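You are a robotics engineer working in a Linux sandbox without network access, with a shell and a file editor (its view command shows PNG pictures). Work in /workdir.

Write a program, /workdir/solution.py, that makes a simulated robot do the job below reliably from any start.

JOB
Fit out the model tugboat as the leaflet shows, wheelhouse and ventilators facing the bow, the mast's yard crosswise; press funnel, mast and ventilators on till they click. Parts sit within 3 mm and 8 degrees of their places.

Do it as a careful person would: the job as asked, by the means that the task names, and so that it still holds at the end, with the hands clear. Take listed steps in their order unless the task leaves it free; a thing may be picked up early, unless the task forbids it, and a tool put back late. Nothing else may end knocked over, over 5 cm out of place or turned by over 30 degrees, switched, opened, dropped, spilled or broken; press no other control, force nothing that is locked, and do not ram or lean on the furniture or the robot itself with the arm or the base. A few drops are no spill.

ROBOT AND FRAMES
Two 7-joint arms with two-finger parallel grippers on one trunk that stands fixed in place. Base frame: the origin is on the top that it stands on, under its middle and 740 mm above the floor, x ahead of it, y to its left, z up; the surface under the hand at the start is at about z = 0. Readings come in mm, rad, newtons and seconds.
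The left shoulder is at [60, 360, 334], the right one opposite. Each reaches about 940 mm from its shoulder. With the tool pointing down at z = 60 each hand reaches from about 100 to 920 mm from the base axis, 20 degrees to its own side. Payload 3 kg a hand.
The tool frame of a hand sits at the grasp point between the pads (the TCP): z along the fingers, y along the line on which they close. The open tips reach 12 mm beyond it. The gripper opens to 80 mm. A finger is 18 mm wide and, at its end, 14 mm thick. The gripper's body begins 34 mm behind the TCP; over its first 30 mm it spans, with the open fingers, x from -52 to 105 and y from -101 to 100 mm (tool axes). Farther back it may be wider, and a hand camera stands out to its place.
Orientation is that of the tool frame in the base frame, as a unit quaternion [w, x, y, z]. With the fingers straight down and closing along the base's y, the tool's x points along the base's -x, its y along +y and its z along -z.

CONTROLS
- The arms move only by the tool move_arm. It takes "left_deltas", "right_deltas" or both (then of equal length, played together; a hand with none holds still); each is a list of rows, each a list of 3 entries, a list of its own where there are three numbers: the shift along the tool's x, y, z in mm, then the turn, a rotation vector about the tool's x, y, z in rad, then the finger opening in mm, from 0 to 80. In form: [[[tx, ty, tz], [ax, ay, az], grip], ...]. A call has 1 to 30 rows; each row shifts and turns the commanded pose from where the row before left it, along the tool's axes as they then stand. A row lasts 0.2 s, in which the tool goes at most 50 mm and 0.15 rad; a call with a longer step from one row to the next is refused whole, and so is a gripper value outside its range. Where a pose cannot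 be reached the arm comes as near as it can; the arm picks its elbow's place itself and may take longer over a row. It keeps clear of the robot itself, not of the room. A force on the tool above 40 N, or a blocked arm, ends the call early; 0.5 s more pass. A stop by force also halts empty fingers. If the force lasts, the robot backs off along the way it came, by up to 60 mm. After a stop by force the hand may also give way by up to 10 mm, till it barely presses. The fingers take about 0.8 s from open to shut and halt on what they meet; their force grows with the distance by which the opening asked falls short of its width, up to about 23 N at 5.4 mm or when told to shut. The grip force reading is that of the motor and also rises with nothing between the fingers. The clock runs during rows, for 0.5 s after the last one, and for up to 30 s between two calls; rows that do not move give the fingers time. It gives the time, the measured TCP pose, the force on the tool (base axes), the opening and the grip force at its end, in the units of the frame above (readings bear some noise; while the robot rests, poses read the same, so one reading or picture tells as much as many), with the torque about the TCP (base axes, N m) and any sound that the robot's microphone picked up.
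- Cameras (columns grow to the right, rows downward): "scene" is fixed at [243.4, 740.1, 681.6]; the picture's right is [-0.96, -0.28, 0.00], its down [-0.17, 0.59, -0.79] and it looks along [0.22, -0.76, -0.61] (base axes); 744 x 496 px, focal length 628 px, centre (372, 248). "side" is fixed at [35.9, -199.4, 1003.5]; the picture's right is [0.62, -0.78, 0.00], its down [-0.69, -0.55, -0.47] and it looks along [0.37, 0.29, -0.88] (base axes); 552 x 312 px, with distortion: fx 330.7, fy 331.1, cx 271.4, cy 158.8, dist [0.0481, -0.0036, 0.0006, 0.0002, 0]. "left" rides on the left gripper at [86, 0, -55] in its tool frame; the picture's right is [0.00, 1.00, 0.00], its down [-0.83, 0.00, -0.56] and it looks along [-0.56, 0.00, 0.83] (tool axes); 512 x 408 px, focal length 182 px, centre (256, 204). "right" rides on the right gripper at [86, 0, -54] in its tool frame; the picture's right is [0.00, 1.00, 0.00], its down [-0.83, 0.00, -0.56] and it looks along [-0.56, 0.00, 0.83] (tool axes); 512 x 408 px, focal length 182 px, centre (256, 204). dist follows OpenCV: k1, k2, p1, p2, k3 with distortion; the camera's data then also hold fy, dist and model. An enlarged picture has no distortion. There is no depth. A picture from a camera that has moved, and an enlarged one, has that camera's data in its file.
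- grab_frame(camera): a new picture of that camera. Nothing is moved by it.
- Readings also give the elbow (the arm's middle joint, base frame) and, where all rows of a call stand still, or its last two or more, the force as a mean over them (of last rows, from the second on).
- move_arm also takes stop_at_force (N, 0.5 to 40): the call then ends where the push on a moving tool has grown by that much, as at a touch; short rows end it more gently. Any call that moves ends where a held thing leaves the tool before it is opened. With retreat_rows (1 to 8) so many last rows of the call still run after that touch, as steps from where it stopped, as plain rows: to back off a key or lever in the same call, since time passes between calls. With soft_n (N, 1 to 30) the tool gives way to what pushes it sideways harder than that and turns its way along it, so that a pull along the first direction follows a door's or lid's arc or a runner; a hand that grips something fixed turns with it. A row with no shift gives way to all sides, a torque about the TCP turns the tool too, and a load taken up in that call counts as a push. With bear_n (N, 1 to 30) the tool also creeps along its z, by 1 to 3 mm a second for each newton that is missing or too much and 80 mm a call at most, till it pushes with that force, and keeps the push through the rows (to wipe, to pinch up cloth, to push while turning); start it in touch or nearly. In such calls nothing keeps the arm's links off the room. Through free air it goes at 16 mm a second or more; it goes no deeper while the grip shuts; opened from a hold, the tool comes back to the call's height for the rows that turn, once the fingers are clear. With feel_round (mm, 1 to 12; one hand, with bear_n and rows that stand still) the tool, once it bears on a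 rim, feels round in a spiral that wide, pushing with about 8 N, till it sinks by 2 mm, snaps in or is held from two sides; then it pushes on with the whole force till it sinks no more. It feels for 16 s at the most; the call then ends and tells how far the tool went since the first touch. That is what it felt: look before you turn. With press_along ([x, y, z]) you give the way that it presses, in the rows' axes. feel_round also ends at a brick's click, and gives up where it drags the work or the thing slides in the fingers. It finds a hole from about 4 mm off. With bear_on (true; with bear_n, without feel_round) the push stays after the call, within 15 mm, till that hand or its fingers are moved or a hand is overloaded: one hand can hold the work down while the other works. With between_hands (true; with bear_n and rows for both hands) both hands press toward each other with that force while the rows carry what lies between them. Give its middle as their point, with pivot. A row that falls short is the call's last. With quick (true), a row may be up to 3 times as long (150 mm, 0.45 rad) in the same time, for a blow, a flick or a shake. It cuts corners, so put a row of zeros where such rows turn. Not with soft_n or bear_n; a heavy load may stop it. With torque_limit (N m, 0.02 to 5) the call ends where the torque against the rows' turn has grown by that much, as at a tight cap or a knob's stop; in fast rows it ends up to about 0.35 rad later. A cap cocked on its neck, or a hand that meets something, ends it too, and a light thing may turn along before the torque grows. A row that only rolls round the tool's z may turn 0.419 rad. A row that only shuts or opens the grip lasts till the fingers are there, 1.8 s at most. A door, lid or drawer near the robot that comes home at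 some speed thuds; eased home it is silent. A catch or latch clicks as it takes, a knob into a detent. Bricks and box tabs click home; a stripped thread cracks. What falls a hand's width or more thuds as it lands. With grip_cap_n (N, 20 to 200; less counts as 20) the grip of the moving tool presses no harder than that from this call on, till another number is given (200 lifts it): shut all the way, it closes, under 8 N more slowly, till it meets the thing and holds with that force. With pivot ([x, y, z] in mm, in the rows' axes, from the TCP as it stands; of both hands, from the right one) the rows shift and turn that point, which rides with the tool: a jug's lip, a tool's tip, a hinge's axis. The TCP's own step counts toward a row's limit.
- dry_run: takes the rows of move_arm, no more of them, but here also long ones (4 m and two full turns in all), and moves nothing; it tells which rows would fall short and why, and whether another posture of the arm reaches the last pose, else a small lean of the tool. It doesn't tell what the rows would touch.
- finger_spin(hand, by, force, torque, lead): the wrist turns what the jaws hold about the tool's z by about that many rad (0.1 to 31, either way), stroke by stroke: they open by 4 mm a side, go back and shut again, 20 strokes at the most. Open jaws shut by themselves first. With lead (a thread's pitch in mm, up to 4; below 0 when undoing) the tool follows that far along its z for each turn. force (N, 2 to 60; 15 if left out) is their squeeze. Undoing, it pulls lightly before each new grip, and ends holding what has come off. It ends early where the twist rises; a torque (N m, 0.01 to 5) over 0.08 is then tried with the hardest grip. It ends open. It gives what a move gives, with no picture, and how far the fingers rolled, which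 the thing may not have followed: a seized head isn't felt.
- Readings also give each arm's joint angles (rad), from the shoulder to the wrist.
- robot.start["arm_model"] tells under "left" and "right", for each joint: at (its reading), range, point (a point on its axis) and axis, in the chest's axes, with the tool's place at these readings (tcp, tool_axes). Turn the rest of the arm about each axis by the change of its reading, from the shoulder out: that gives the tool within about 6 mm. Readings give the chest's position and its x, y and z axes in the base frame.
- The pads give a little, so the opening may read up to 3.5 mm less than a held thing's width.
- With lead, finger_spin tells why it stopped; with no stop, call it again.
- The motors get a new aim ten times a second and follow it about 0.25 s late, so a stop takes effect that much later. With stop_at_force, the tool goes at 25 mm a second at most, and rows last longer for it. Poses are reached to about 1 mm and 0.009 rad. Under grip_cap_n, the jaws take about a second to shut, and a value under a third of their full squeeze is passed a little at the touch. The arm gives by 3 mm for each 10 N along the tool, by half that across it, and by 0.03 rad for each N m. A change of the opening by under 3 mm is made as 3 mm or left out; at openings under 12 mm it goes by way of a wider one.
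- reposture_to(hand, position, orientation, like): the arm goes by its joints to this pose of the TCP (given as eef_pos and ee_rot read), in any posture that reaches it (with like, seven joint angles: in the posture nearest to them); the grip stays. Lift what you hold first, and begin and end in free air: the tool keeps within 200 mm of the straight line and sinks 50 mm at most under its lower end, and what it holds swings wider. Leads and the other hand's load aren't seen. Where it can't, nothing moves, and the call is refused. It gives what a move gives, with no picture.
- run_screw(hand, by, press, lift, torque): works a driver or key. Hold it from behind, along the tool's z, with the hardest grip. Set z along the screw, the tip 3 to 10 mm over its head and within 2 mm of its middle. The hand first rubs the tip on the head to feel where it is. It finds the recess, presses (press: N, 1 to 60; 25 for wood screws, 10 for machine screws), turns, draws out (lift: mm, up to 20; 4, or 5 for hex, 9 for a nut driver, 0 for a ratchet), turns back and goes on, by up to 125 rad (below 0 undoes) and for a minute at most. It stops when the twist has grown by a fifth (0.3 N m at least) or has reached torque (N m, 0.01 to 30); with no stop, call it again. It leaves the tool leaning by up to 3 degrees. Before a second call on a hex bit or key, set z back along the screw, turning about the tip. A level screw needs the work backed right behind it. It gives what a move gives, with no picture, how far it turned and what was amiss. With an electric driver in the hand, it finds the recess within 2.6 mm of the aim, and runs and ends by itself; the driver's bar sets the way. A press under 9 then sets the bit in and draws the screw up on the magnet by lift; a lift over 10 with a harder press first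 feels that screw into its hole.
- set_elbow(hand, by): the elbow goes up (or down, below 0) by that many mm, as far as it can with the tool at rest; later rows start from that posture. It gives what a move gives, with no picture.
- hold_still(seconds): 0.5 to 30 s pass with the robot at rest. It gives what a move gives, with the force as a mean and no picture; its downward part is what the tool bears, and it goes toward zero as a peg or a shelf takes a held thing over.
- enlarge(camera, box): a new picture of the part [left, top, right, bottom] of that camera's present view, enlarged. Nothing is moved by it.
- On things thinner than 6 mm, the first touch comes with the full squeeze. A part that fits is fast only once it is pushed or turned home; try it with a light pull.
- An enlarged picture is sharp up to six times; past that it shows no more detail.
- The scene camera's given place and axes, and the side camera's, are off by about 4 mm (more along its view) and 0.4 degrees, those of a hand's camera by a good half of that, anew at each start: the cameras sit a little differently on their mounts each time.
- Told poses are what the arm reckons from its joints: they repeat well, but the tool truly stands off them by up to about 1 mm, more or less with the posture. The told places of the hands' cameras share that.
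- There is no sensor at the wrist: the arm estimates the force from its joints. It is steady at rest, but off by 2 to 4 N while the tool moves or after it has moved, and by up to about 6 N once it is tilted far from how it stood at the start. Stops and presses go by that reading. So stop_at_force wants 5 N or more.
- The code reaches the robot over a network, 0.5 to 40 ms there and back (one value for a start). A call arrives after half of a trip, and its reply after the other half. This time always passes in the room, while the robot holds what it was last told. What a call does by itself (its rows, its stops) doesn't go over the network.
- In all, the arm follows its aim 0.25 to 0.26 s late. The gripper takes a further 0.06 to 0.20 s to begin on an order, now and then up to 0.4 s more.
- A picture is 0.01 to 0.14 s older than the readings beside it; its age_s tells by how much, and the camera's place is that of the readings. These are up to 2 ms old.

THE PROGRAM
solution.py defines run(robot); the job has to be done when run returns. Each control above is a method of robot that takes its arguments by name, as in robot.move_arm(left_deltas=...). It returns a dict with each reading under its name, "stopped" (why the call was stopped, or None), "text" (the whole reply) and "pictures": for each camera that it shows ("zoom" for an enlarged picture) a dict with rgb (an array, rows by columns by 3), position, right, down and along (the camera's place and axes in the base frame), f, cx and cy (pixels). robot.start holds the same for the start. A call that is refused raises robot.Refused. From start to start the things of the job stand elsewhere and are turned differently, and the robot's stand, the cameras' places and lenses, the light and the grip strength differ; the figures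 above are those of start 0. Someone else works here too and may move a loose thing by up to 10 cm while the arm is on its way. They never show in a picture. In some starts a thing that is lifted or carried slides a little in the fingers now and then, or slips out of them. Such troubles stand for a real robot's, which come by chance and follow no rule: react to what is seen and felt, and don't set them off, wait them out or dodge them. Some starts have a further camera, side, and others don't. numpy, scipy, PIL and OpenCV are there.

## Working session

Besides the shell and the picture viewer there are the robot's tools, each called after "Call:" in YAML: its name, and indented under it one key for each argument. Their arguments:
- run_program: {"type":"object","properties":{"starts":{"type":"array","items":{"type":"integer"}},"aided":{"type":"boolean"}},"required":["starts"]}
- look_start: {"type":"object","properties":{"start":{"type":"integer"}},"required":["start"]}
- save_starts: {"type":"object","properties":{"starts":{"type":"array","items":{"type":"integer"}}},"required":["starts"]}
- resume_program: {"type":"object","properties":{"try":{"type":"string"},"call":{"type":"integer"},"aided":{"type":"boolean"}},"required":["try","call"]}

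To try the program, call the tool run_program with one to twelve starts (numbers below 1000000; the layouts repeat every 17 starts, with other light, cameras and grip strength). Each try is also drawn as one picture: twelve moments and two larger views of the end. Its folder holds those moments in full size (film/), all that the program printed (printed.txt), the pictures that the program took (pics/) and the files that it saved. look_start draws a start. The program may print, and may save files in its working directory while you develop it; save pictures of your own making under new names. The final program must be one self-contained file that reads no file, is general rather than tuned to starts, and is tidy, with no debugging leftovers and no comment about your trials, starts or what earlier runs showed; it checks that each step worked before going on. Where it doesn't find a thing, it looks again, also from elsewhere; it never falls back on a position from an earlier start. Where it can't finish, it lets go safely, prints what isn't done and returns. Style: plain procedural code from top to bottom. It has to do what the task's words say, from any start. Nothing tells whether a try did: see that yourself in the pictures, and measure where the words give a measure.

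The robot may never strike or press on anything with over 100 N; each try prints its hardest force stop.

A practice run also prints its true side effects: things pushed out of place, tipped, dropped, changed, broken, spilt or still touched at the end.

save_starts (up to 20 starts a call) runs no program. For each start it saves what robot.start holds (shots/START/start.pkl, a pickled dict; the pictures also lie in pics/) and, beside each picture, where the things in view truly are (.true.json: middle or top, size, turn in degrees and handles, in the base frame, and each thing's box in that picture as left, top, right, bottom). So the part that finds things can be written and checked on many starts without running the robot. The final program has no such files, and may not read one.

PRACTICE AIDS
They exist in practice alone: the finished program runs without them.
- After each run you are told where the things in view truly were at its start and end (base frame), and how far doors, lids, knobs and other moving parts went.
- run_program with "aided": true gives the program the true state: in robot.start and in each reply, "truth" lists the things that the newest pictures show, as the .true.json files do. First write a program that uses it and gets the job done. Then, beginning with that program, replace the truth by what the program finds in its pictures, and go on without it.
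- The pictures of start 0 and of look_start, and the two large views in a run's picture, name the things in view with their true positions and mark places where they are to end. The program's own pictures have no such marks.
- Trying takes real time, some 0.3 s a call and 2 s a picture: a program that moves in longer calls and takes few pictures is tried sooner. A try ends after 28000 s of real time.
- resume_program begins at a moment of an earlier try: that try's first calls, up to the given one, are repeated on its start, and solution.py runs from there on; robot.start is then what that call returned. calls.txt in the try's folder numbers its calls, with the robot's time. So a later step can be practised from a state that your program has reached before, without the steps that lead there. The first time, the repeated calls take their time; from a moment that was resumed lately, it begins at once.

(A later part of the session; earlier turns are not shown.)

```bash
cd /workdir && sed -n 1,420p solution.py
```

```text
"""Fits out the model tugboat in the order of its leaflet.

Lengths are in mm, angles in degrees unless they are joint angles. A pose is a 4x4 matrix.
The frame of the hull and of every part has x toward the bow, y to port and z up, with the
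origin in the middle of the deck or of the part's underside.
"""
from contextlib import suppress
from functools import lru_cache
from itertools import islice

import cv2
import numpy as np
from numpy.linalg import inv as inverse
from scipy.spatial import ConvexHull, cKDTree
from scipy.spatial.transform import Rotation


# ---------------------------------------------------------------- poses

X, Y, Z = np.eye(3)


def first_of(items):
    return items[0]


def unit(v):
    v = np.asarray(v, float)
    return v / np.maximum(np.linalg.norm(v, axis=-1, keepdims=True), 1e-9)


def frame(rot, place):
    pose = np.eye(4)
    pose[:3, :3], pose[:3, 3] = rot, place
    return pose


def shift(x, y, z):
    return frame(np.eye(3), (x, y, z))


def turn(axis, degrees):
    return frame(Rotation.from_rotvec(unit(axis) * np.radians(degrees)).as_matrix(), (0, 0, 0))


def carry(pose, points):
    return np.asarray(points, float) @ pose[:3, :3].T + pose[:3, 3]


def rotvec(rot):
    return Rotation.from_matrix(rot).as_rotvec()


def angle_between(a, b):
    return np.degrees(np.arccos(np.clip(unit(a) @ unit(b), -1, 1)))


def swing(a, b):
    """The shortest turn that takes direction a to direction b."""
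    axis = np.cross(unit(a), unit(b))
    return turn(axis if np.linalg.norm(axis) > 1e-6 else np.cross(a, (0.6, 0.8, 0)), angle_between(a, b))


def nudged(pose, step, about):
    """The pose shifted by step[:3] and turned by the rotation vector step[3:] about a point."""
    rot = Rotation.from_rotvec(step[3:]).as_matrix()
    return frame(rot, about - rot @ about + step[:3]) @ pose


# ---------------------------------------------------------------- solids made of convex pieces

def box(paint, xs, ys, zs, bevel=0):
    corners = np.array([(x, y, z) for x in xs for y in ys for z in zs], float)
    inward = bevel * np.sign(corners.mean(0) - corners)
    return paint, np.concatenate([corners + inward * (1 - axis) for axis in np.eye(3)]) if bevel else corners


def lathe(paint, profile, pose=np.eye(4), sides=20):
    """A piece that is round about z; the profile lists (z, radius)."""
    around = np.arange(sides) * 2 * np.pi / sides
    return paint, carry(pose, [(r * np.cos(a), r * np.sin(a), z) for z, r in profile for a in around])


def peg(paint, place, radius, height=8):
    return lathe(paint, [(0, radius), (height - 1.8, radius), (height, radius - 1.2)], shift(*place), 16)


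def solid(pieces):
    """The bounding planes of all pieces in one array, and where each piece begins in it."""
    planes = [np.unique(ConvexHull(points).equations.round(4), axis=0) for _, points in pieces]
    corners = np.concatenate([points for _, points in pieces])
    middle = (corners.min(0) + corners.max(0)) / 2
    return dict(planes=np.concatenate(planes), first=np.cumsum([0] + [len(p) for p in planes[:-1]]),
                corners=corners, middle=middle, radius=np.linalg.norm(corners - middle, axis=1).max())


def distances(body, points):
    """How far each point lies outside each piece; below 0 inside."""
    return np.maximum.reduceat(points @ body["planes"][:, :3].T + body["planes"][:, 3], body["first"], axis=1)


def hidden(body, eye, points, margin):
    """Whether the body, grown by the margin, stands between the eye and each point."""
    normals, rays = body["planes"][:, :3], points - eye
    slope = rays @ normals.T
    cut = (margin - normals @ eye - body["planes"][:, 3]) / np.where(np.abs(slope) < 1e-9, 1e-9, slope)
    enter = np.maximum.reduceat(np.where(slope < 0, cut, 0), body["first"], axis=1)
    leave = np.minimum.reduceat(np.where(slope < 0, 9, cut), body["first"], axis=1)
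    return ((enter < leave) & (enter < 1 - 0.4 / np.linalg.norm(rays, axis=1, keepdims=True))).any(1)


def edge_points(a, b, spacing):
    count = max(1, round(np.linalg.norm(b - a) / spacing))
    return a + np.outer((np.arange(count) + 0.5) / count, b - a), np.linalg.norm(b - a) / count


def model(pieces, spacing):
    """A solid with points along its edges and over its skin, for matching it to pictures."""
    body, edges, skin = solid(pieces), [], []
    dice = np.random.default_rng(0)
    for index, (paint, points) in enumerate(pieces):
        hull = ConvexHull(points)
        normals = hull.equations[:, :3]
        for face, corners in enumerate(hull.simplices):
            for k, other in enumerate(hull.neighbors[face]):
                if other > face and normals[face] @ normals[other] < 0.9995:
                    a, b = points[np.delete(corners, k)]
                    spots, length = edge_points(a, b, spacing)
                    edges += [(*p, *unit(b - a), *normals[face], *normals[other], length, index) for p in spots]
            a, b, c = points[corners]
            count = int(np.linalg.norm(np.cross(b - a, c - a)) / 2 / spacing ** 2 + dice.random())
            skin += [(*(w @ (a, b, c)), *normals[face], PAINTS.index(paint)) for w in dice.dirichlet((1, 1, 1), count)]
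    edges, skin = dice.permutation(edges), dice.permutation(skin)
    edges = edges[distances(body, edges[:, :3]).min(1) > -0.04]
    skin = skin[distances(body, skin[:, :3] + 0.05 * skin[:, 3:6]).min(1) > 0]
    paint = skin[:, 6].astype(int)
    skin = skin[np.argsort(dice.random(len(skin)) * np.bincount(paint)[paint] ** 0.5)]  # rare paints come early
    same_paint = np.array([[a == b and i != j for j, (b, _) in enumerate(pieces)] for i, (a, _) in enumerate(pieces)])
    joint = ((distances(body, edges[:, :3]) < 0.04) & same_paint[edges[:, 13].astype(int)]).any(1)
    crease = ((edges[:, 6:9] * edges[:, 9:12]).sum(1) < 0.6) & ~joint
    return dict(body, edge=edges[:, :3], along=edges[:, 3:6], side_a=edges[:, 6:9], side_b=edges[:, 9:12],
                length=edges[:, 12], crease=crease, joint=joint, skin=skin[:, :3], normal=skin[:, 3:6],
                paint=skin[:, 6].astype(int), dots=np.r_[edges[:60 + len(edges) // 5, :3], skin[:len(skin) // 8, :3]])


# ---------------------------------------------------------------- the kit and the gripper

# Each paint as log(red/green), log(blue/green) and log(brightness), taken against the green board.
TINTS = dict(white=(0.36, 0.09, 0.68), cream=(0.38, 0.02, 0.65), slate=(0.25, 0.125, 0.4), steel=(0.38, 0.1, 0.45),
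             glass=(0.1, 0.13, -0.8), black=(0.35, 0.13, -0.6), yellow=(0.58, -0.56, 0.3), brass=(0.58, -0.75, 0),
             red=(1.35, -0.03, -0.3), orange=(0.97, -0.7, -0.1), brown=(0.67, -0.28, -0.5), rope=(0.485, -0.21, 0.15),
             green=(-0.03, -0.13, -0.5), deck=(0.59, -0.27, 0.23), board=(0, 0, 0))
PAINTS = list(TINTS)
ALONG_X, ALONG_Y = turn(Y, 90), turn(X, -90)
SIDES = (1, -1)
DECK_HEIGHT, BOARD_HEIGHT = 76, 9


def outline(stations):
    """A closed boat-shaped outline from (place along, half breadth) pairs."""
    half = np.array(stations, float)
    return np.r_[half, half[-2:0:-1] * (1, -1)]


def layer(points, scale, z):
    return np.c_[points * scale, np.full(len(points), z)]


def board_pieces():
    dowels = [lathe("deck", [(0, 3.5), (9, 3.5)], shift(x, y, BOARD_HEIGHT), 6) for x, y in ((85, 227), (85, -225), (15, 229))]
    return [box("board", (-140, 140), (-275, 275), (0, BOARD_HEIGHT))] + dowels


def leaflet_pieces(margin=0, depth=2):
    """The leaning card, with the origin in the middle of its foot."""
    side = ((-margin, 0), (depth, 0), (144 - margin, 265 + margin), (144 + depth, 265 + margin))
    return [("white", np.array([(x, s * (210 + margin), z) for x, z in side for s in SIDES], float))]


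def hull_pieces():
    rim = outline([(-161, 0), (-157, 13.95), (-145.1, 26.5), (-125.9, 36.5), (-100.5, 43.35), (-69.9, 47.05),
                   (-35.8, 48.4), (0, 48.5), (35.8, 47.55), (69.9, 43), (100.4, 34.35), (125.8, 23),
                   (145.3, 11.3), (161.1, 0)])
    pieces = [("deck", np.r_[layer(rim, 1, 0), layer(rim, 0.962, -16)])]
    for k in range(len(rim)):
        span = rim[[k - 1, k]]
        pieces.append(("deck", np.concatenate([layer(span, s, z) for s in (1, (0.974, 0.945)) for z in (0, 8)])))
    pieces += [peg("steel", (x, 9 * s, 0), 2.5) for x in (-122, -80) for s in SIDES]
    return pieces + [peg("steel", (-38, 0, 0), 4.5), peg("steel", (58, 0, 0), 3), peg("steel", (106, 0, 0), 3, 9)]


def deckhouse_pieces():
    pieces = [box("white", (-65, 65), (-26, 26), (0, 25.9), 1.5), box("slate", (-62.5, 62.5), (-23.5, 23.5), (25, 26)),
              box("brown", (3, 15), (-26.2, 26.2), (2, 22)), peg("white", (-8, 0, 26), 5, 9)]
    pieces += [peg("white", (x, y * s, 26), 2.5) for x, y in ((43, 10), (-49, 15)) for s in SIDES]
    return pieces + [lathe("glass", [(-26.3, 3.7), (26.3, 3.7)], shift(x, 0, 16) @ ALONG_Y, 12)
                     for x in (-50, -32, -14, 32, 50)]


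def wheelhouse_pieces():
    pieces = [box("brown", (-16.9, 16.9), (-19.9, 19.9), (0, 36)), box("white", (-18.5, 18.5), (-21.5, 21.5), (36, 38.5)),
              lathe("brass", [(5.7, 2), (7.7, 4), (13.7, 4)], shift(0, 0, 45) @ ALONG_X, 12)]
    pieces += [box("glass", (x, x + 10), (-20.2, 20.2), (20, 32)) for x in (-9, 4)]
    return pieces + [box("glass", (16, 17.2), (y - 4.8, y + 4.8), (20, 32)) for y in (-11.5, 0, 11.5)]


def winch_pieces():
    return [box("green", (-10.9, 10.9), (-16.9, 16.9), (0, 10.6)),
            lathe("rope", [(-12.9, 7.9), (12.9, 7.9)], shift(0, 0, 20.6) @ ALONG_Y),
            *[box("green", (-8.9, 8.9), (13.1 * s, 17 * s), (9.6, 29.7), 1.2) for s in SIDES]]


def lifeboat_pieces():
    plan = outline([(-30, 0), (-27.7, 5.9), (-21.2, 10), (-11.5, 11.8), (0, 12), (11.5, 11.1), (21.2, 7.3),
                    (27.7, 2.45), (30.1, 0)])[:, ::-1]
    return [box("brown", (-7.9, 7.9), (-16, 16), (0, 10.6)),
            ("orange", np.r_[layer(plan, (0.33, 0.73), 9.8), layer(plan, (0.7, 0.9), 13.7), layer(plan, 1, 24)]),
            ("cream", np.r_[layer(plan, 1, 24), layer(plan, (0.6, 0.87), 27)])]


def funnel_pieces():
    bands = (("yellow", 0, 55, 14), ("red", 44, 52, 14.1), ("black", 55, 68, 14.05), ("black", -0.1, 1, 5.3))
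    return [lathe(paint, [(low, radius), (high, radius)], sides=32) for paint, low, high, radius in bands]


def vent_pieces():
    head = shift(0, 0, 29) @ ALONG_X
    return [lathe("white", [(0, 6.55), (9.7, 6.55), (11.6, 6.05)]), lathe("white", [(11.6, 6.05), (26, 6.05)]),
            lathe("white", [(-6.7, 2.1), (-4.2, 6), (1.9, 8.65), (8, 9.05)], head),
            lathe("red", [(7, 7.5), (8.1, 7.5)], head), lathe("black", [(-0.1, 2.8), (1, 2.8)])]


def mast_pieces():
    return [lathe("brown", [(0, 7.5), (10.3, 7.5), (14, 6.25)]), lathe("brown", [(14, 6.25), (34, 6.2), (38, 3.55)]),
            lathe("brown", [(38, 3.55), (104, 2.5)]), lathe("white", [(104, 3), (120, 2.5)]),
            lathe("brown", [(-24, 1.5), (24, 1.5)], shift(0, 0, 96) @ ALONG_Y, 12), lathe("black", [(-0.1, 3.3), (1, 3.3)])]


def finger_pieces(gap):
    side = [(s * x, z) for s in SIDES for x, z in ((8.6, -5), (8.6, 9.9), (6.4, 12))]
    finger = [("black", [(x, y, z) for x, z in side for y in (0, 9.3)]),
              ("white", [(x, y, z) for x, z in side for y in (9.3, 14.2)]),
              ("steel", [(s * x, y, z) for s in SIDES
                         for x, y, z in ((8.6, 8, -5), (8.6, 14.2, -5), (10.4, 17.2, -22), (10.4, 25.4, -22))])]
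    return [(paint, (np.array(points) + (0, gap / 2, 0)) * (1, s, 1)) for s in SIDES for paint, points in finger]


def hand_pieces(gap):
    """Fingers, palm, the box and the camera on it, and the wrist, in the tool frame."""
    stalk = [(x, y, z + dz) for x, z in ((20, -112), (90, -68)) for y in (-6, 6) for dz in (-8, 8)]
    return finger_pieces(gap) + [box("steel", (-10.5, 10.5), (s * (gap / 2 + 11), s * (gap / 2 + 25.4)), (-36, -22))
                                 for s in SIDES] + [
        box("white", (-19, 19), (-102, 102), (-125, -34)), box("black", (-52, -19), (-18, 18), (-80, -45)),
        box("black", (82, 106), (-14, 14), (-78, -52)), ("black", np.array(stalk, float)),
        lathe("white", [(-290, 52), (-135, 58), (-100, 42)], sides=8)]


SHAPES = dict(hull=model(hull_pieces(), 3), deckhouse=model(deckhouse_pieces(), 2), wheelhouse=model(wheelhouse_pieces(), 1.5),
              winch=model(winch_pieces(), 1.2), lifeboat=model(lifeboat_pieces(), 1.2), funnel=model(funnel_pieces(), 1.5),
              vent=model(vent_pieces(), 1), mast=model(mast_pieces(), 1.2))


# ---------------------------------------------------------------- the room

BOARD_HALF, TABLE_HALF = np.array([140, 275]), np.array([395, 625])
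GROUND = solid([box("", (-900, 900), (-900, 900), (-100, 0))] + board_pieces())
PLACES = {}  # poses of the board, the leaflet, the hull and the parts, as last seen
FITTED = {}  # the parts that sit on the boat, each with its pose on what carries it
PRESSED = set()  # the part that is being pressed on, whose click may be heard at any time
CLICKED = set()  # the parts that have been heard to click home
LOAD = {}  # the pose of a held part in the tool frame, by the part's name

# What each part goes on, where, and the turns about its upright axis that leave it the same.
SEATS = dict(deckhouse=("hull", [(10, 0, 0)], [0]), wheelhouse=("deckhouse", [(43, 0, 26)], [0]),
             funnel=("deckhouse", [(-8, 0, 26)], range(0, 360, 30)), vent=("deckhouse", [(-49, -15, 26), (-49, 15, 26)], [0]),
             winch=("hull", [(-80, 0, 0)], [0, 180]), lifeboat=("hull", [(-122, 0, 0)], [0]), mast=("hull", [(106, 0, 0)], [0, 180]))
CLICKING = ("funnel", "vent", "mast")


def kind_of(name):
    return name.split()[0]


def carrier_of(name):
    return SEATS[kind_of(name)][0]


def supported(name):
    """Whether what a part goes on is ready for it."""
    return carrier_of(name) in PLACES and carrier_of(name) in ("hull", *FITTED)


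def riders(name, pose):
    """The parts that sit on a part in that pose, as (shape, pose) pairs."""
    return [(SHAPES[kind_of(rider)], pose @ seat) for rider, seat in FITTED.items() if carrier_of(rider) == name]


def things(*without):
    """The hull and the parts whose places are known, as (shape, pose) pairs."""
    without += ("board", "leaflet", *(name for name in FITTED if carrier_of(name) in LOAD))
    return [(SHAPES[kind_of(name)], pose) for name, pose in PLACES.items() if name not in without]


def note_place(name, pose):
    """Notes a new pose of a piece, and with it of the parts that sit on it."""
    PLACES[name] = pose
    for rider, seat in FITTED.items():
        if carrier_of(rider) == name:
            note_place(rider, pose @ seat)


def move_boat(name, pose):
    """Notes a new pose of one piece of the boat, and with it of all the others."""
    note_place("hull", pose @ inverse(FITTED.get(name, np.eye(4))))


def columns(radius):
    """The columns on which the arms stand."""
    return [lathe("", [(0, radius), (150, radius), (400, 80)], shift(60, 360 * s, 0), 16) for s in SIDES]


def room(more=()):
    """What has to be kept clear of besides the parts. Till the hull is found, only a middle height is trusted."""
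    pole = [(x + dx, y, z) for x, z in ((0, 100), (-190, 700)) for dx in (-32, 32) for y in (-32, 32)]
    pieces = [lathe("", [(0, 50), (50, 50), (85, 36)], sides=16), box("", (-130, 74), (-28, 28), (82, 113)), ("", np.array(pole, float)),
              box("", (-900, 1200), (-1200, 1200), (-500, 0)), box("", (-900, -350), (-1200, 1200), (0, 1200)), *more]
    pieces += columns(82)
    if "hull" not in PLACES:
        return solid(pieces + [box("", (0, 1200), (-1200, 1200), (0, 268)), box("", (398, 1200), (-1200, 1200), (695, 1200)),
                               box("", (-900, 1200), (-1200, -570), (0, 1200))])
    walls = [box("", (380, 900), (-900, 900), (0, 1200)), box("", (-900, 900), (-900, -630), (0, 1200))]
    shelf = box("", (143, 900), (-900, 900), (695, 1200))
    pieces += [(paint, carry(PLACES["board"], points)) for paint, points in [*walls, shelf, *board_pieces()]]
    leaflets = [PLACES["leaflet"]] if "leaflet" in PLACES else [PLACES["board"] @ shift(165, 70 * s, 0) for s in SIDES]
    pieces += [("", carry(pose, leaflet_pieces(12, 200)[0][1])) for pose in leaflets]
    return solid(pieces + [("", carry(PLACES["hull"], box("", (-120, 120), (-38, 38), (-DECK_HEIGHT, -16))[1]))])


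def scene(*without):
    """The room, and dots all over the things in it."""
    return room(), np.concatenate([np.zeros((1, 3))] + [carry(pose, shape["dots"]) for shape, pose in things(*without)])


def scene_for_hand(*without):
    """The scene with the columns as thick as the robot takes them to be when it keeps its hands off them."""
    return room(columns(113)), scene(*without)[1]


def clearance(body, pose, surroundings, enough=30):
    """How far a body in a pose stays off its surroundings, up to what is enough."""
    walls, dots = surroundings
    points = carry(pose, body["dots"])
    gap = min(enough, distances(walls, np.r_[points, carry(pose, body["corners"])]).min())
    dots = dots[((dots > points.min(0) - gap - 10) & (dots < points.max(0) + gap + 10)).all(1)]
    return min(gap, distances(body, carry(inverse(pose), dots)).min()) if gap > 0 and len(dots) else gap


@lru_cache(None)
def hand_body(gap, sweep=0):
    """The hand with that opening, drawn out backward by sweep to cover its way in or out."""
    return model([(paint, np.unique(np.r_[points, points - sweep * Z], axis=0)) for paint, points in hand_pieces(gap)], 7)


# ---------------------------------------------------------------- fitting a model to pictures

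AROUND = np.array([(x, y, 0) for x in (0, -4, 4) for y in (0, -4, 4)])  # shifts from which a fit is begun


def project(view, points):
    """Pixel positions and depths of points."""
    local = carry(view["to_camera"], points)
    depth = np.maximum(local[..., 2], 1)
    return local[..., :2] * (view["f"] / depth)[..., None] + view["centre"], depth


def sample(image, spots):
    spots = spots.astype(np.float32)
    flat = spots.reshape(-1, spots.shape[-2], 2)
    values = cv2.remap(image, flat, None, cv2.INTER_LINEAR, borderMode=cv2.BORDER_REPLICATE)
    return values.reshape(spots.shape[:-1] + image.shape[2:])


def in_sight(shape, pose, view, points, others):
    """Whether points of a shape, given in its own frame, show in the picture."""
    world = carry(pose, points)
    spots, depth = project(view, world)
    seen = (depth > 20) & (spots > 3).all(1) & (spots < view["size"] - 4).all(1)
    seen[seen] = ~hidden(shape, carry(inverse(pose), view["eye"]), points[seen], -0.03)
    for body, place in others + view["hands"]:
        back = inverse(place)
        seen[seen] = ~hidden(body, carry(back, view["eye"]), carry(back, world[seen]), 0.6)
    return seen


def facing_edges(shape, eye):
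    """The edge points that lie on the outline or on a crease turned to the eye."""
    rays = eye - shape["edge"]
    a, b = (rays * shape["side_a"]).sum(1) > 0, (rays * shape["side_b"]).sum(1) > 0
    return np.flatnonzero(((a != b) & ~shape["joint"]) | (a & b & shape["crease"]))


def visible_edges(shape, pose, view, others):
    chosen = facing_edges(shape, carry(inverse(pose), view["eye"]))[:700]
    return chosen[in_sight(shape, pose, view, shape["edge"][chosen], others)]


def across_edges(view, points, along):
    """For edge points: pixel position, pixel direction across the edge, and mm per pixel."""
    spots, depth = project(view, points)
    ahead = unit(project(view, points + 0.1 * along)[0] - spots)
    return spots, ahead[..., ::-1] * (1, -1), depth / view["f"]


def find_edges(view, spots, across, reach):
    """Looks across each edge point for the nearest clear edge: its offset in pixels and its clearness."""
    steps = np.arange(-int(reach) - 2, int(reach) + 3)
    line = spots[:, None] + steps[:, None] * across[:, None]
    beside = 1.5 * across[:, None, ::-1] * (1, -1)
    profile = sum(sample(view["image"], line + k * beside) for k in (-1, 0, 1)) / 3
    slope = np.linalg.norm(profile[:, 2:] - profile[:, :-2], axis=2) / (profile.mean((1, 2))[:, None] + 60)
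```

```bash
cd /workdir && sed -n 420,800p solution.py
```

```text
    slope = np.linalg.norm(profile[:, 2:] - profile[:, :-2], axis=2) / (profile.mean((1, 2))[:, None] + 60)
    before, here, after = slope[:, :-2], slope[:, 1:-1], slope[:, 2:]
    clear = here ** 2 / (here ** 2 + 0.05 ** 2) * (here >= before) * (here > after)
    best = (clear * np.exp(-(steps[2:-2] / reach) ** 2)).argmax(1)
    at = np.arange(len(best)), best
    between = 0.5 * (after[at] - before[at]) / np.maximum(2 * here[at] - before[at] - after[at], 1e-6)
    return steps[2:-2][best] + np.clip(between, -0.5, 0.5), clear[at]


def leeway(mm, degrees, axes=np.eye(4)):
    """How far a pose may be off along and about three axes, as six motions."""
    return np.r_[np.ones(3) * mm, np.ones(3) * np.radians(degrees)][:, None] * np.kron(np.eye(2), axes[:3, :3].T)


def fit(shape, pose, views, others, reaches, freedom, play):
    """Moves a shape till its edges lie on those of the pictures.

    reaches are the search widths in mm, freedom is the leeway of the given pose, and play is how
    far one picture may be off against another. Returns the pose and the share of the visible
    edges that the pictures bear out, with extra weight on the direction in which that is least.
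    """
    free, count = len(freedom), len(views)
    prior = np.diag(np.r_[np.ones(free), np.full(2 * count, play ** -2.0)])
    moved = np.zeros(free + 2 * count)
    for reach in reaches:
        chosen = [visible_edges(shape, pose, view, list(others)) for view in views]
        for _ in range(3):
            middle, rows = carry(pose, shape["middle"]), []
            for k, (view, pick) in enumerate(zip(views, chosen)):
                if len(pick) < 8:
                    continue
                points = carry(pose, shape["edge"][pick])
                spots, across, scale = across_edges(view, points, shape["along"][pick] @ pose[:3, :3].T)
                own = slice(free + 2 * k, free + 2 * k + 2)
                offset, clear = find_edges(view, spots + moved[own] / scale[:, None], across,
                                           max(2.5, reach / scale.mean()))
                slant = -(across * (spots - view["centre"])).sum(1) / view["f"]
                push = np.c_[across, slant] @ view["to_camera"][:3, :3]
                slopes = np.zeros((len(pick), len(moved)))
                slopes[:, :free] = np.c_[push, np.cross(points - middle, push)] @ freedom.T
                slopes[:, own] = across
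                rows.append(np.c_[slopes, across, offset * scale, clear, shape["length"][pick], scale])
            if not rows:
                return pose, 0.0
            rows = np.concatenate(rows)
            slopes, across, (error, clear, length, scale) = rows[:, :-6], rows[:, -6:-4], rows[:, -4:].T
            spread, step = np.maximum(reach / 4, 0.7 * scale), np.zeros(len(moved))
            for _ in range(4):
                weight = clear * length / 3 / (spread ** 2 + (error - slopes @ step) ** 2)
                step = np.linalg.solve(slopes.T * weight @ slopes + prior, slopes.T @ (weight * error) - prior @ moved)
            moved += step
            pose = nudged(pose, step[:free] @ freedom, middle)
    borne = length * clear * np.exp(-((error - slopes @ step) / np.maximum(0.45, 1.2 * scale)) ** 2)
    least = np.linalg.eigvals(np.linalg.solve(across.T * length @ across + 1e-3 * np.eye(2), across.T * borne @ across)).real.min()
    return pose, (borne.sum() / length.sum() + least) / 2


def refit(shape, pose, views, others, freedom, shifts):
    """The best of the fits that begin at a pose shifted by each of the shifts."""
    rough = [fit(shape, shift(*offset) @ pose, views, others, (4, 3, 2), freedom, 0.2) for offset in shifts]
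    return fit(shape, max(rough, key=lambda result: result[1])[0], views, others, (1.5, 1, 0.6), freedom, 0.2)


# ---------------------------------------------------------------- finding parts in pictures

def bulk(kind):
    """The point of a part round which most of it lies."""
    return np.median(SHAPES[kind]["skin"], 0) * (1, 1, 0.75)


def resting(kind, down):
    """The pose in which a part lies on the plane z = 0, its bulk over the origin, with that side down."""
    shape = SHAPES[kind]
    faces = ConvexHull(shape["corners"] - shape["middle"]).equations
    face = faces[(faces[:, :3] @ unit(down) / -faces[:, 3]).argmax()]
    pose = shift(0, 0, -face[3]) @ swing(face[:3], -Z) @ shift(*-shape["middle"])
    return shift(*-carry(pose, bulk(kind))[:2], 0) @ pose


ALL_SIDES = (-Z, X, -X, Y, -Y, Z)
RESTS = {kind: [resting(kind, down) for down in downs] for kind, downs in dict(
    deckhouse=ALL_SIDES, wheelhouse=ALL_SIDES, winch=(-Z, X, Y, Z), lifeboat=(-Z, X, -X, Z), funnel=(-Z, X, Z),
    vent=(X, -X, Y, -Y, Y - X, -Y - X, -Z), mast=(X,)).items()}
LIES = dict(RESTS, mast=[RESTS["mast"][0] @ turn(Y, slope) for slope in (0, -4.5, -9, 4.5)])  # a mast may bridge the board's edge

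# The paints that give a part away and the size of their patches, for the plainest parts first.
SIGNS = dict(deckhouse=dict(slate=18, white=14), funnel=dict(yellow=9), wheelhouse=dict(brass=2, brown=8, white=12),
             lifeboat=dict(cream=8, orange=5), winch=dict(rope=6, green=8), mast=dict(brown=5), vent=dict(white=6, red=4))


def pixels(view):
    height, width = view["image"].shape[:2]
    return np.mgrid[:height, :width][::-1].reshape(2, -1).T


def on_level(view, spots, z):
    """The points at height z that pixels show."""
    rays = np.c_[(np.reshape(spots, (-1, 2)) - view["centre"]) / view["f"], np.ones(np.size(spots) // 2)]
    rays = rays @ view["to_camera"][:3, :3]
    return view["eye"] + rays * ((z - view["eye"][2]) / np.minimum(rays[:, 2], -0.01))[:, None]


def tints(image):
    logs = np.log(image + 4)
    return np.stack([logs[..., 0] - logs[..., 1], logs[..., 2] - logs[..., 1], logs.mean(-1)], -1)


def likeness(tint, paint, shade=0.6):
    """From 0 to 1, how well tints agree with a paint's, allowing for so much shade."""
    off = tint - np.float32(paint)
    spread = 0.01 + 0.042 * shade + 0.2 * np.linalg.norm(np.float32(paint)[..., :2] - np.float32(TINTS["white"][:2]), axis=-1)
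    spread = spread + 0.06 * shade * np.clip(-off[..., 2] - 0.2, 0, 2)
    misfit = (off[..., 0] ** 2 + off[..., 1] ** 2) / spread ** 2 + (off[..., 2] / np.where(off[..., 2] > 0, 0.3, shade)) ** 2
    return (1 / (1 + misfit / 3) ** 2).astype(np.float32)


def edge_maps(view, slack):
    """For eight directions, how clear an edge lies within slack pixels."""
    level = view["image"].mean(2) + 60
    gx, gy = (cv2.Sobel(view["image"], cv2.CV_32F, k, 1 - k) / 4 / level[..., None] for k in (1, 0))
    whole = (gx ** 2 + gy ** 2).sum(2) + 1e-6
    maps = []
    for angle in np.arange(8) * np.pi / 8:
        part = ((gx * np.float32(np.cos(angle)) + gy * np.float32(np.sin(angle))) ** 2).sum(2)
        clear = part / (part + 0.05 ** 2) * (part / whole) ** 3
        maps.append(cv2.GaussianBlur(cv2.dilate(clear, np.ones((slack, slack))), (0, 0), slack / 2))
    return np.array(maps)


def look_up(maps, layers, spots, slides):
    """The mean of the maps' values at the spots, for each slide of all spots together."""
    height, width = maps.shape[1:]
    columns = np.clip(spots[:, :1].round().astype(int) + slides[:, 0], 0, width - 1)
    rows = np.clip(spots[:, 1:].round().astype(int) + slides[:, 1], 0, height - 1)
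    return maps.ravel()[(layers[:, None] * height + rows) * width + columns].mean(0)


def facing_skin(shape, pose, view, count):
    rays = unit(carry(inverse(pose), view["eye"]) - shape["skin"][:5 * count])
    chosen = np.flatnonzero((rays * shape["normal"][:5 * count]).sum(1) > np.linspace(0.2, 0.9, 5 * count))
    return chosen[in_sight(shape, pose, view, shape["skin"][chosen], [])]


def guesses(kind, view, place, spread):
    """Tries every resting pose and heading of a part near a place; returns (score, pose) pairs, best first."""
    shape, found = SHAPES[kind], []
    centre, depth = project(view, place + (0, 0, 12))
    pixel = depth / view["f"]
    edges = edge_maps(view, max(2, round(2.5 / pixel)))
    paints = np.array([likeness(view["tint"], tint) for tint in TINTS.values()])
    steps = np.unique((np.arange(-spread, spread + 1, 1.8) / pixel).round().astype(int))
    slides = np.stack(np.meshgrid(steps, steps), -1).reshape(-1, 2)
    for rest in LIES[kind]:
        for heading in np.linspace(0, 360, 4 * round(shape["radius"] / 2.8), endpoint=False):
            pose = shift(*place) @ turn(Z, heading) @ rest
            pick = facing_edges(shape, carry(inverse(pose), view["eye"]))[:110]
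            pick = pick[in_sight(shape, pose, view, shape["edge"][pick], [])]
            skin = facing_skin(shape, pose, view, 60)
            if len(pick) < 25 or len(skin) < 10:
                continue
            spots, across, _ = across_edges(view, carry(pose, shape["edge"][pick]), shape["along"][pick] @ pose[:3, :3].T)
            score = look_up(edges, (np.arctan2(across[:, 1], across[:, 0]) * 8 / np.pi).round().astype(int) % 8, spots, slides)
            score += 0.7 * look_up(paints, shape["paint"][skin], project(view, carry(pose, shape["skin"][skin]))[0], slides)
            moved = on_level(view, centre + slides[score.argmax()], place[2] + 12)[0] - place - (0, 0, 12)
            found.append((score.max(), shift(*moved) @ pose))
    return sorted(found, key=lambda guess: -guess[0])


def agreement(kind, pose, views, others=()):
    """From 0 to 1, how well the colours in the pictures agree with a part in that pose; each paint counts alike."""
    shape, marks, counts = SHAPES[kind], np.zeros(len(PAINTS)), np.zeros(len(PAINTS))
    for view in views:
        skin = facing_skin(shape, pose, view, 120)
        skin = skin[in_sight(shape, pose, view, shape["skin"][skin], list(others))]
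        if len(skin):
            seen, paint = sample(view["tint"], project(view, carry(pose, shape["skin"][skin]))[0]), shape["paint"][skin]
            np.add.at(marks, paint, likeness(seen, np.array(list(TINTS.values()))[paint], 1.3))
            np.add.at(counts, paint, 1)
    weights = counts / (counts + 12)
    return (marks / np.maximum(counts, 1)) @ weights / (weights.sum() + 1e-6)


def room_round(view, point):
    """How far a point lies inside a picture, in mm."""
    spot, depth = project(view, point)
    return min(*spot, *(view["size"] - spot)) * depth / view["f"]


def hover_height(kind, pose, bodies):
    """How far a part is from touching anything; below 0 if it cuts into something."""
    dots = carry(pose, SHAPES[kind]["dots"])
    near = [(body, place) for body, place in bodies
            if np.linalg.norm(carry(place, body["middle"]) - dots[0]) < body["radius"] + 2 * SHAPES[kind]["radius"]]
    return min(distances(body, carry(inverse(place), dots)).min() for body, place in near)


def match(kind, pose, views, others):
    """Fits a resting part to the views, the best view first; returns a score from 0 to 1 and the pose."""
    shape, bodies, ray = SHAPES[kind], [(GROUND, PLACES["board"])] + others, unit(views[0]["eye"] - pose[:3, 3])
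    for reaches in ((4, 3, 2), (2, 1.5, 1)):
        pose = shift(*-np.clip(hover_height(kind, pose, bodies), -9, 9) * ray / ray[2]) @ pose
        pose, share = fit(shape, pose, views, others, reaches, leeway(3, 12), 0.7)
    height = hover_height(kind, pose, bodies)
    seen = min(1, shape["length"][visible_edges(shape, pose, views[0], others)].sum() / (4 * shape["radius"]))
    score = share * seen * agreement(kind, pose, views, others) ** 0.35 / (1 + (height / 12) ** 2)
    return score, shift(0, 0, -np.clip(height, -2, 2)) @ pose


def possible(kind, pose, others):
    """Whether a part can be in a pose: not inside the furniture, and not where its twin is."""
    middle = carry(pose, bulk(kind))
    twins = [carry(place, bulk(kind)) for body, place in others if body is SHAPES[kind]]
    return distances(room(), middle[None]).min() > -3 and all(np.linalg.norm((twin - middle)[:2]) > 12 for twin in twins)


def best_of(matches):
    return max(matches, key=lambda scored: scored[0], default=(0, None))


def recognise(kind, views, place, spread, others, hints=()):
    """The best match of a part that rests near a place, as (score from 0 to 1, pose)."""
    shape, starts = SHAPES[kind], list(hints)
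    views = sorted((view for view in views if room_round(view, place) > 0),
                   key=lambda view: -view["f"] / project(view, place)[1] * min(1, room_round(view, place) / shape["radius"]))
    for _, start in guesses(kind, views[0], place, spread) if views else ():
        if len(starts) < 5 + len(hints) and all(gap_between(kind, start, pose) > 0.25 * shape["radius"] for pose in starts):
            starts.append(start)
    return best_of(match(kind, start, views, others) for start in starts if views)


def polish(kind, pose, views, others):
    """Tries a part also tipped to all sides and turned about, as it may look much the same that way."""
    best, radius = match(kind, pose, views, others), SHAPES[kind]["radius"]
    for attempt in range(4):
        pose = best[1]
        top = carry(pose, SHAPES[kind]["middle"]) + (0, 0, 10)
        rivals = [nudged(pose, min(0.2, 8 / radius) * np.r_[0, 0, 0, np.cos(a), np.sin(a), 0], top) for a in np.arange(6) * np.pi / 3]
        rivals += [pose @ turn(Z, angle) for angle in (180, 15, -15, 45, -45)]
        if attempt:
            rivals = [shift(*np.random.normal(size=2) * 3, 0) @ rival @ turn(Z, np.random.normal() * 10) for rival in rivals]
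        best = best_of([best] + [match(kind, rival, views, others) for rival in rivals])
        if best[0] > 0.5 and gap_between(kind, pose, best[1]) < 1:
            break
    return best


def gap_between(kind, a, b):
    """How far the skin of a part in one pose is from itself in another, at the most."""
    points = SHAPES[kind]["skin"][:60]
    return np.linalg.norm(carry(a, points) - carry(b, points), axis=1).max()


def floor_under(point):
    """The spot on the deckhouse, the deck, the board or the table that lies under a point."""
    surfaces = [("deckhouse", (65, 26), 26)] * ("deckhouse" in FITTED) + [("hull", (161, 48), 0), ("board", BOARD_HALF, BOARD_HEIGHT)]
    for name, half, top in surfaces:
        local = carry(inverse(PLACES[name]), point)
        if (np.abs(local[:2]) < half).all() and local[2] > top - 5:
            return carry(PLACES[name], (*local[:2], top))
    return point * (1, 1, 0)


def chart(view):
    """Marks in a view the free ground, the part of it that is table, and what has neither's colour."""
    size = view["image"].shape[:2]
    ground = on_level(view, pixels(view), BOARD_HEIGHT)
    outside = (np.abs(carry(inverse(PLACES["board"]), ground)[:, :2]) - BOARD_HALF).max(1).reshape(size)
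    off_board, off_table = (np.linalg.norm(view["tint"][..., :2] - TINTS[paint][:2], axis=2) for paint in ("board", "white"))
    colour = np.minimum(np.where(outside < 4, off_board, 9), np.where(outside > -4, off_table, 9))
    coarse = ground.reshape(*size, 3)[2::4, 2::4]
    on_table = (np.abs(carry(inverse(PLACES["board"]), coarse)[..., :2]) < TABLE_HALF).all(2)
    free = on_table & ~hidden(room(), view["eye"], coarse.reshape(-1, 3) + (0, 0, 20), 2).reshape(on_table.shape)
    view["free"] = cv2.resize(free.astype(np.uint8), size[::-1])
    view["table"] = outside > 4
    view["odd"] = np.clip(colour / 0.1 - 0.3, 0, 1).astype(np.float32)


def peaks(view, hint, size):
    pixel = (view["eye"][2] - 20) / view["f"]
    hint = cv2.GaussianBlur(hint.astype(np.float32), (0, 0), size / pixel)
    for _ in range(4):
        _, strength, _, spot = cv2.minMaxLoc(hint)
        cv2.circle(hint, spot, int(25 / pixel), 0, -1)
        yield strength, on_level(view, spot, 20)[0]


def leads(kind, views, others):
    """Places where the pictures hint at a part, the likeliest first."""
    found, places = [], []
    for view in views:
        if "odd" not in view:
            chart(view)
        free = view["free"].copy()
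        for body, pose in others:
            cv2.fillConvexPoly(free, cv2.convexHull(project(view, carry(pose, body["corners"]))[0].astype(np.int32)), 0)
        free = cv2.erode(free, np.ones((7, 7)))
        for paint, size in SIGNS[kind].items():
            found += peaks(view, free * view["odd"] * likeness(view["tint"], TINTS[paint]), size)
        if "white" in SIGNS[kind]:  # on the table a white part shows only by edges that run all ways
            edges = [cv2.GaussianBlur(edge * free * view["table"], (0, 0), 9 * view["f"] / view["eye"][2])
                     for edge in edge_maps(view, 1)]
            found += peaks(view, 0.35 * np.tanh(23 * np.sort(edges, 0)[:5].mean(0)), 1)
    for strength, place in sorted(found, key=lambda lead: -lead[0]):
        if strength > 0.04 and all(np.linalg.norm(place - other) > 15 for other in places):
            places.append(place)
    return [floor_under(place) for place in places]


def search(kind, views, others):
    """Yields poses in which the pictures may show a loose part: clear ones at once, then the rest, best first."""
    found, offered = [], []
    aboard = carry(PLACES["hull"], [(x, y, 40) for x in range(-135, 136, 30) for y in (-30, 0, 30)])
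    for place in leads(kind, views, others)[:12] + [floor_under(point) for point in aboard]:
        score, pose = recognise(kind, views, place, 8 + 0.35 * SHAPES[kind]["radius"], others)
        if score > 0.25 and possible(kind, pose, others):
            found.append((score, pose))
            if score > 0.5 and is_new(kind, pose, offered):
                yield pose
    yield from (pose for _, pose in sorted(found, key=lambda scored: -scored[0]) if is_new(kind, pose, offered))


def is_new(kind, pose, known):
    """Whether a pose lies apart from the known ones; it is known from then on."""
    known.append(carry(pose, bulk(kind)))
    return all(np.linalg.norm(known[-1] - other) > 10 for other in known[:-1])


# ---------------------------------------------------------------- the arms

HANDS = ("left", "right")
ARMS = {}  # the joints and the camera of each arm
NOW = {}  # the latest readings
DOWN = turn(Y, 180)
LINK_RADIUS = 62
PARKING, PARKING_RISE = np.array([305, 410, 530]), 150
CAMERA = np.array([86, 0, -55])  # about where a camera sits in the tool frame


def learn_joints(hand):
    chest, told = frame(np.transpose(NOW["chest axes"]), NOW["chest position"]), NOW["arm_model"][hand]
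    low, high = np.transpose(told["range"])
    return dict(at=np.array(told["at"]), low=low, high=high, point=carry(chest, told["point"]),
                axis=unit(told["axis"]) @ chest[:3, :3].T, tool=chest @ frame(np.transpose(told["tool_axes"]), told["tcp"]),
                failed=[])


def tool_pose(hand):
    return frame(Rotation.from_quat(np.roll(NOW[hand + "_ee_rot"], -1)).as_matrix(), NOW[hand + "_eef_pos"])


def posture_of(hand):
    return np.array(NOW[hand + "_joint angles"], float)


def forward(hand, postures):
    """Tool poses, joint places and joint axes for rows of joint angles."""
    arm, places, axes = ARMS[hand], [], []
    moved = np.tile(np.eye(4), (len(postures), 1, 1))
    for point, axis, angle in zip(arm["point"], arm["axis"], (postures - arm["at"]).T):
        places.append(moved[:, :3, :3] @ point + moved[:, :3, 3])
        axes.append(moved[:, :3, :3] @ axis)
        moved[:, :3, :3] = moved[:, :3, :3] @ Rotation.from_rotvec(np.outer(angle, axis)).as_matrix()
        moved[:, :3, 3] = places[-1] - moved[:, :3, :3] @ point
    return moved @ arm["tool"], np.stack(places, 1), np.stack(axes, 1)


def solve(hand, goals, seeds, rounds=36):
    """Joint angles near the seeds that put the tool on the goals, and whether they do."""
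    arm, postures = ARMS[hand], np.array(seeds, float)
    for left in range(rounds, 0, -1):
        tools, places, axes = forward(hand, postures)
        error = np.c_[(goals[:, :3, 3] - tools[:, :3, 3]) / 300, rotvec(goals[:, :3, :3] @ tools[:, :3, :3].transpose(0, 2, 1))]
        slopes = np.concatenate([np.cross(axes, tools[:, None, :3, 3] - places) / 300, axes], 2)
        drift = 0.3 * (np.clip(postures, arm["low"] + 0.5, arm["high"] - 0.5) - postures)
        drift[:, 2] += 0.3 * (seeds[:, 2] - postures[:, 2])
        drift *= left > 8
        square = slopes.transpose(0, 2, 1) @ slopes + 1e-3 * np.eye(6)
        step = drift + (slopes @ np.linalg.solve(square, (error - (drift[:, None] @ slopes)[:, 0])[..., None]))[..., 0]
        postures = np.clip(postures + step / np.maximum(1, np.abs(step).max(1, keepdims=True) / 0.4), arm["low"], arm["high"])
    return postures, np.linalg.norm(error, axis=1) < 3e-3
```

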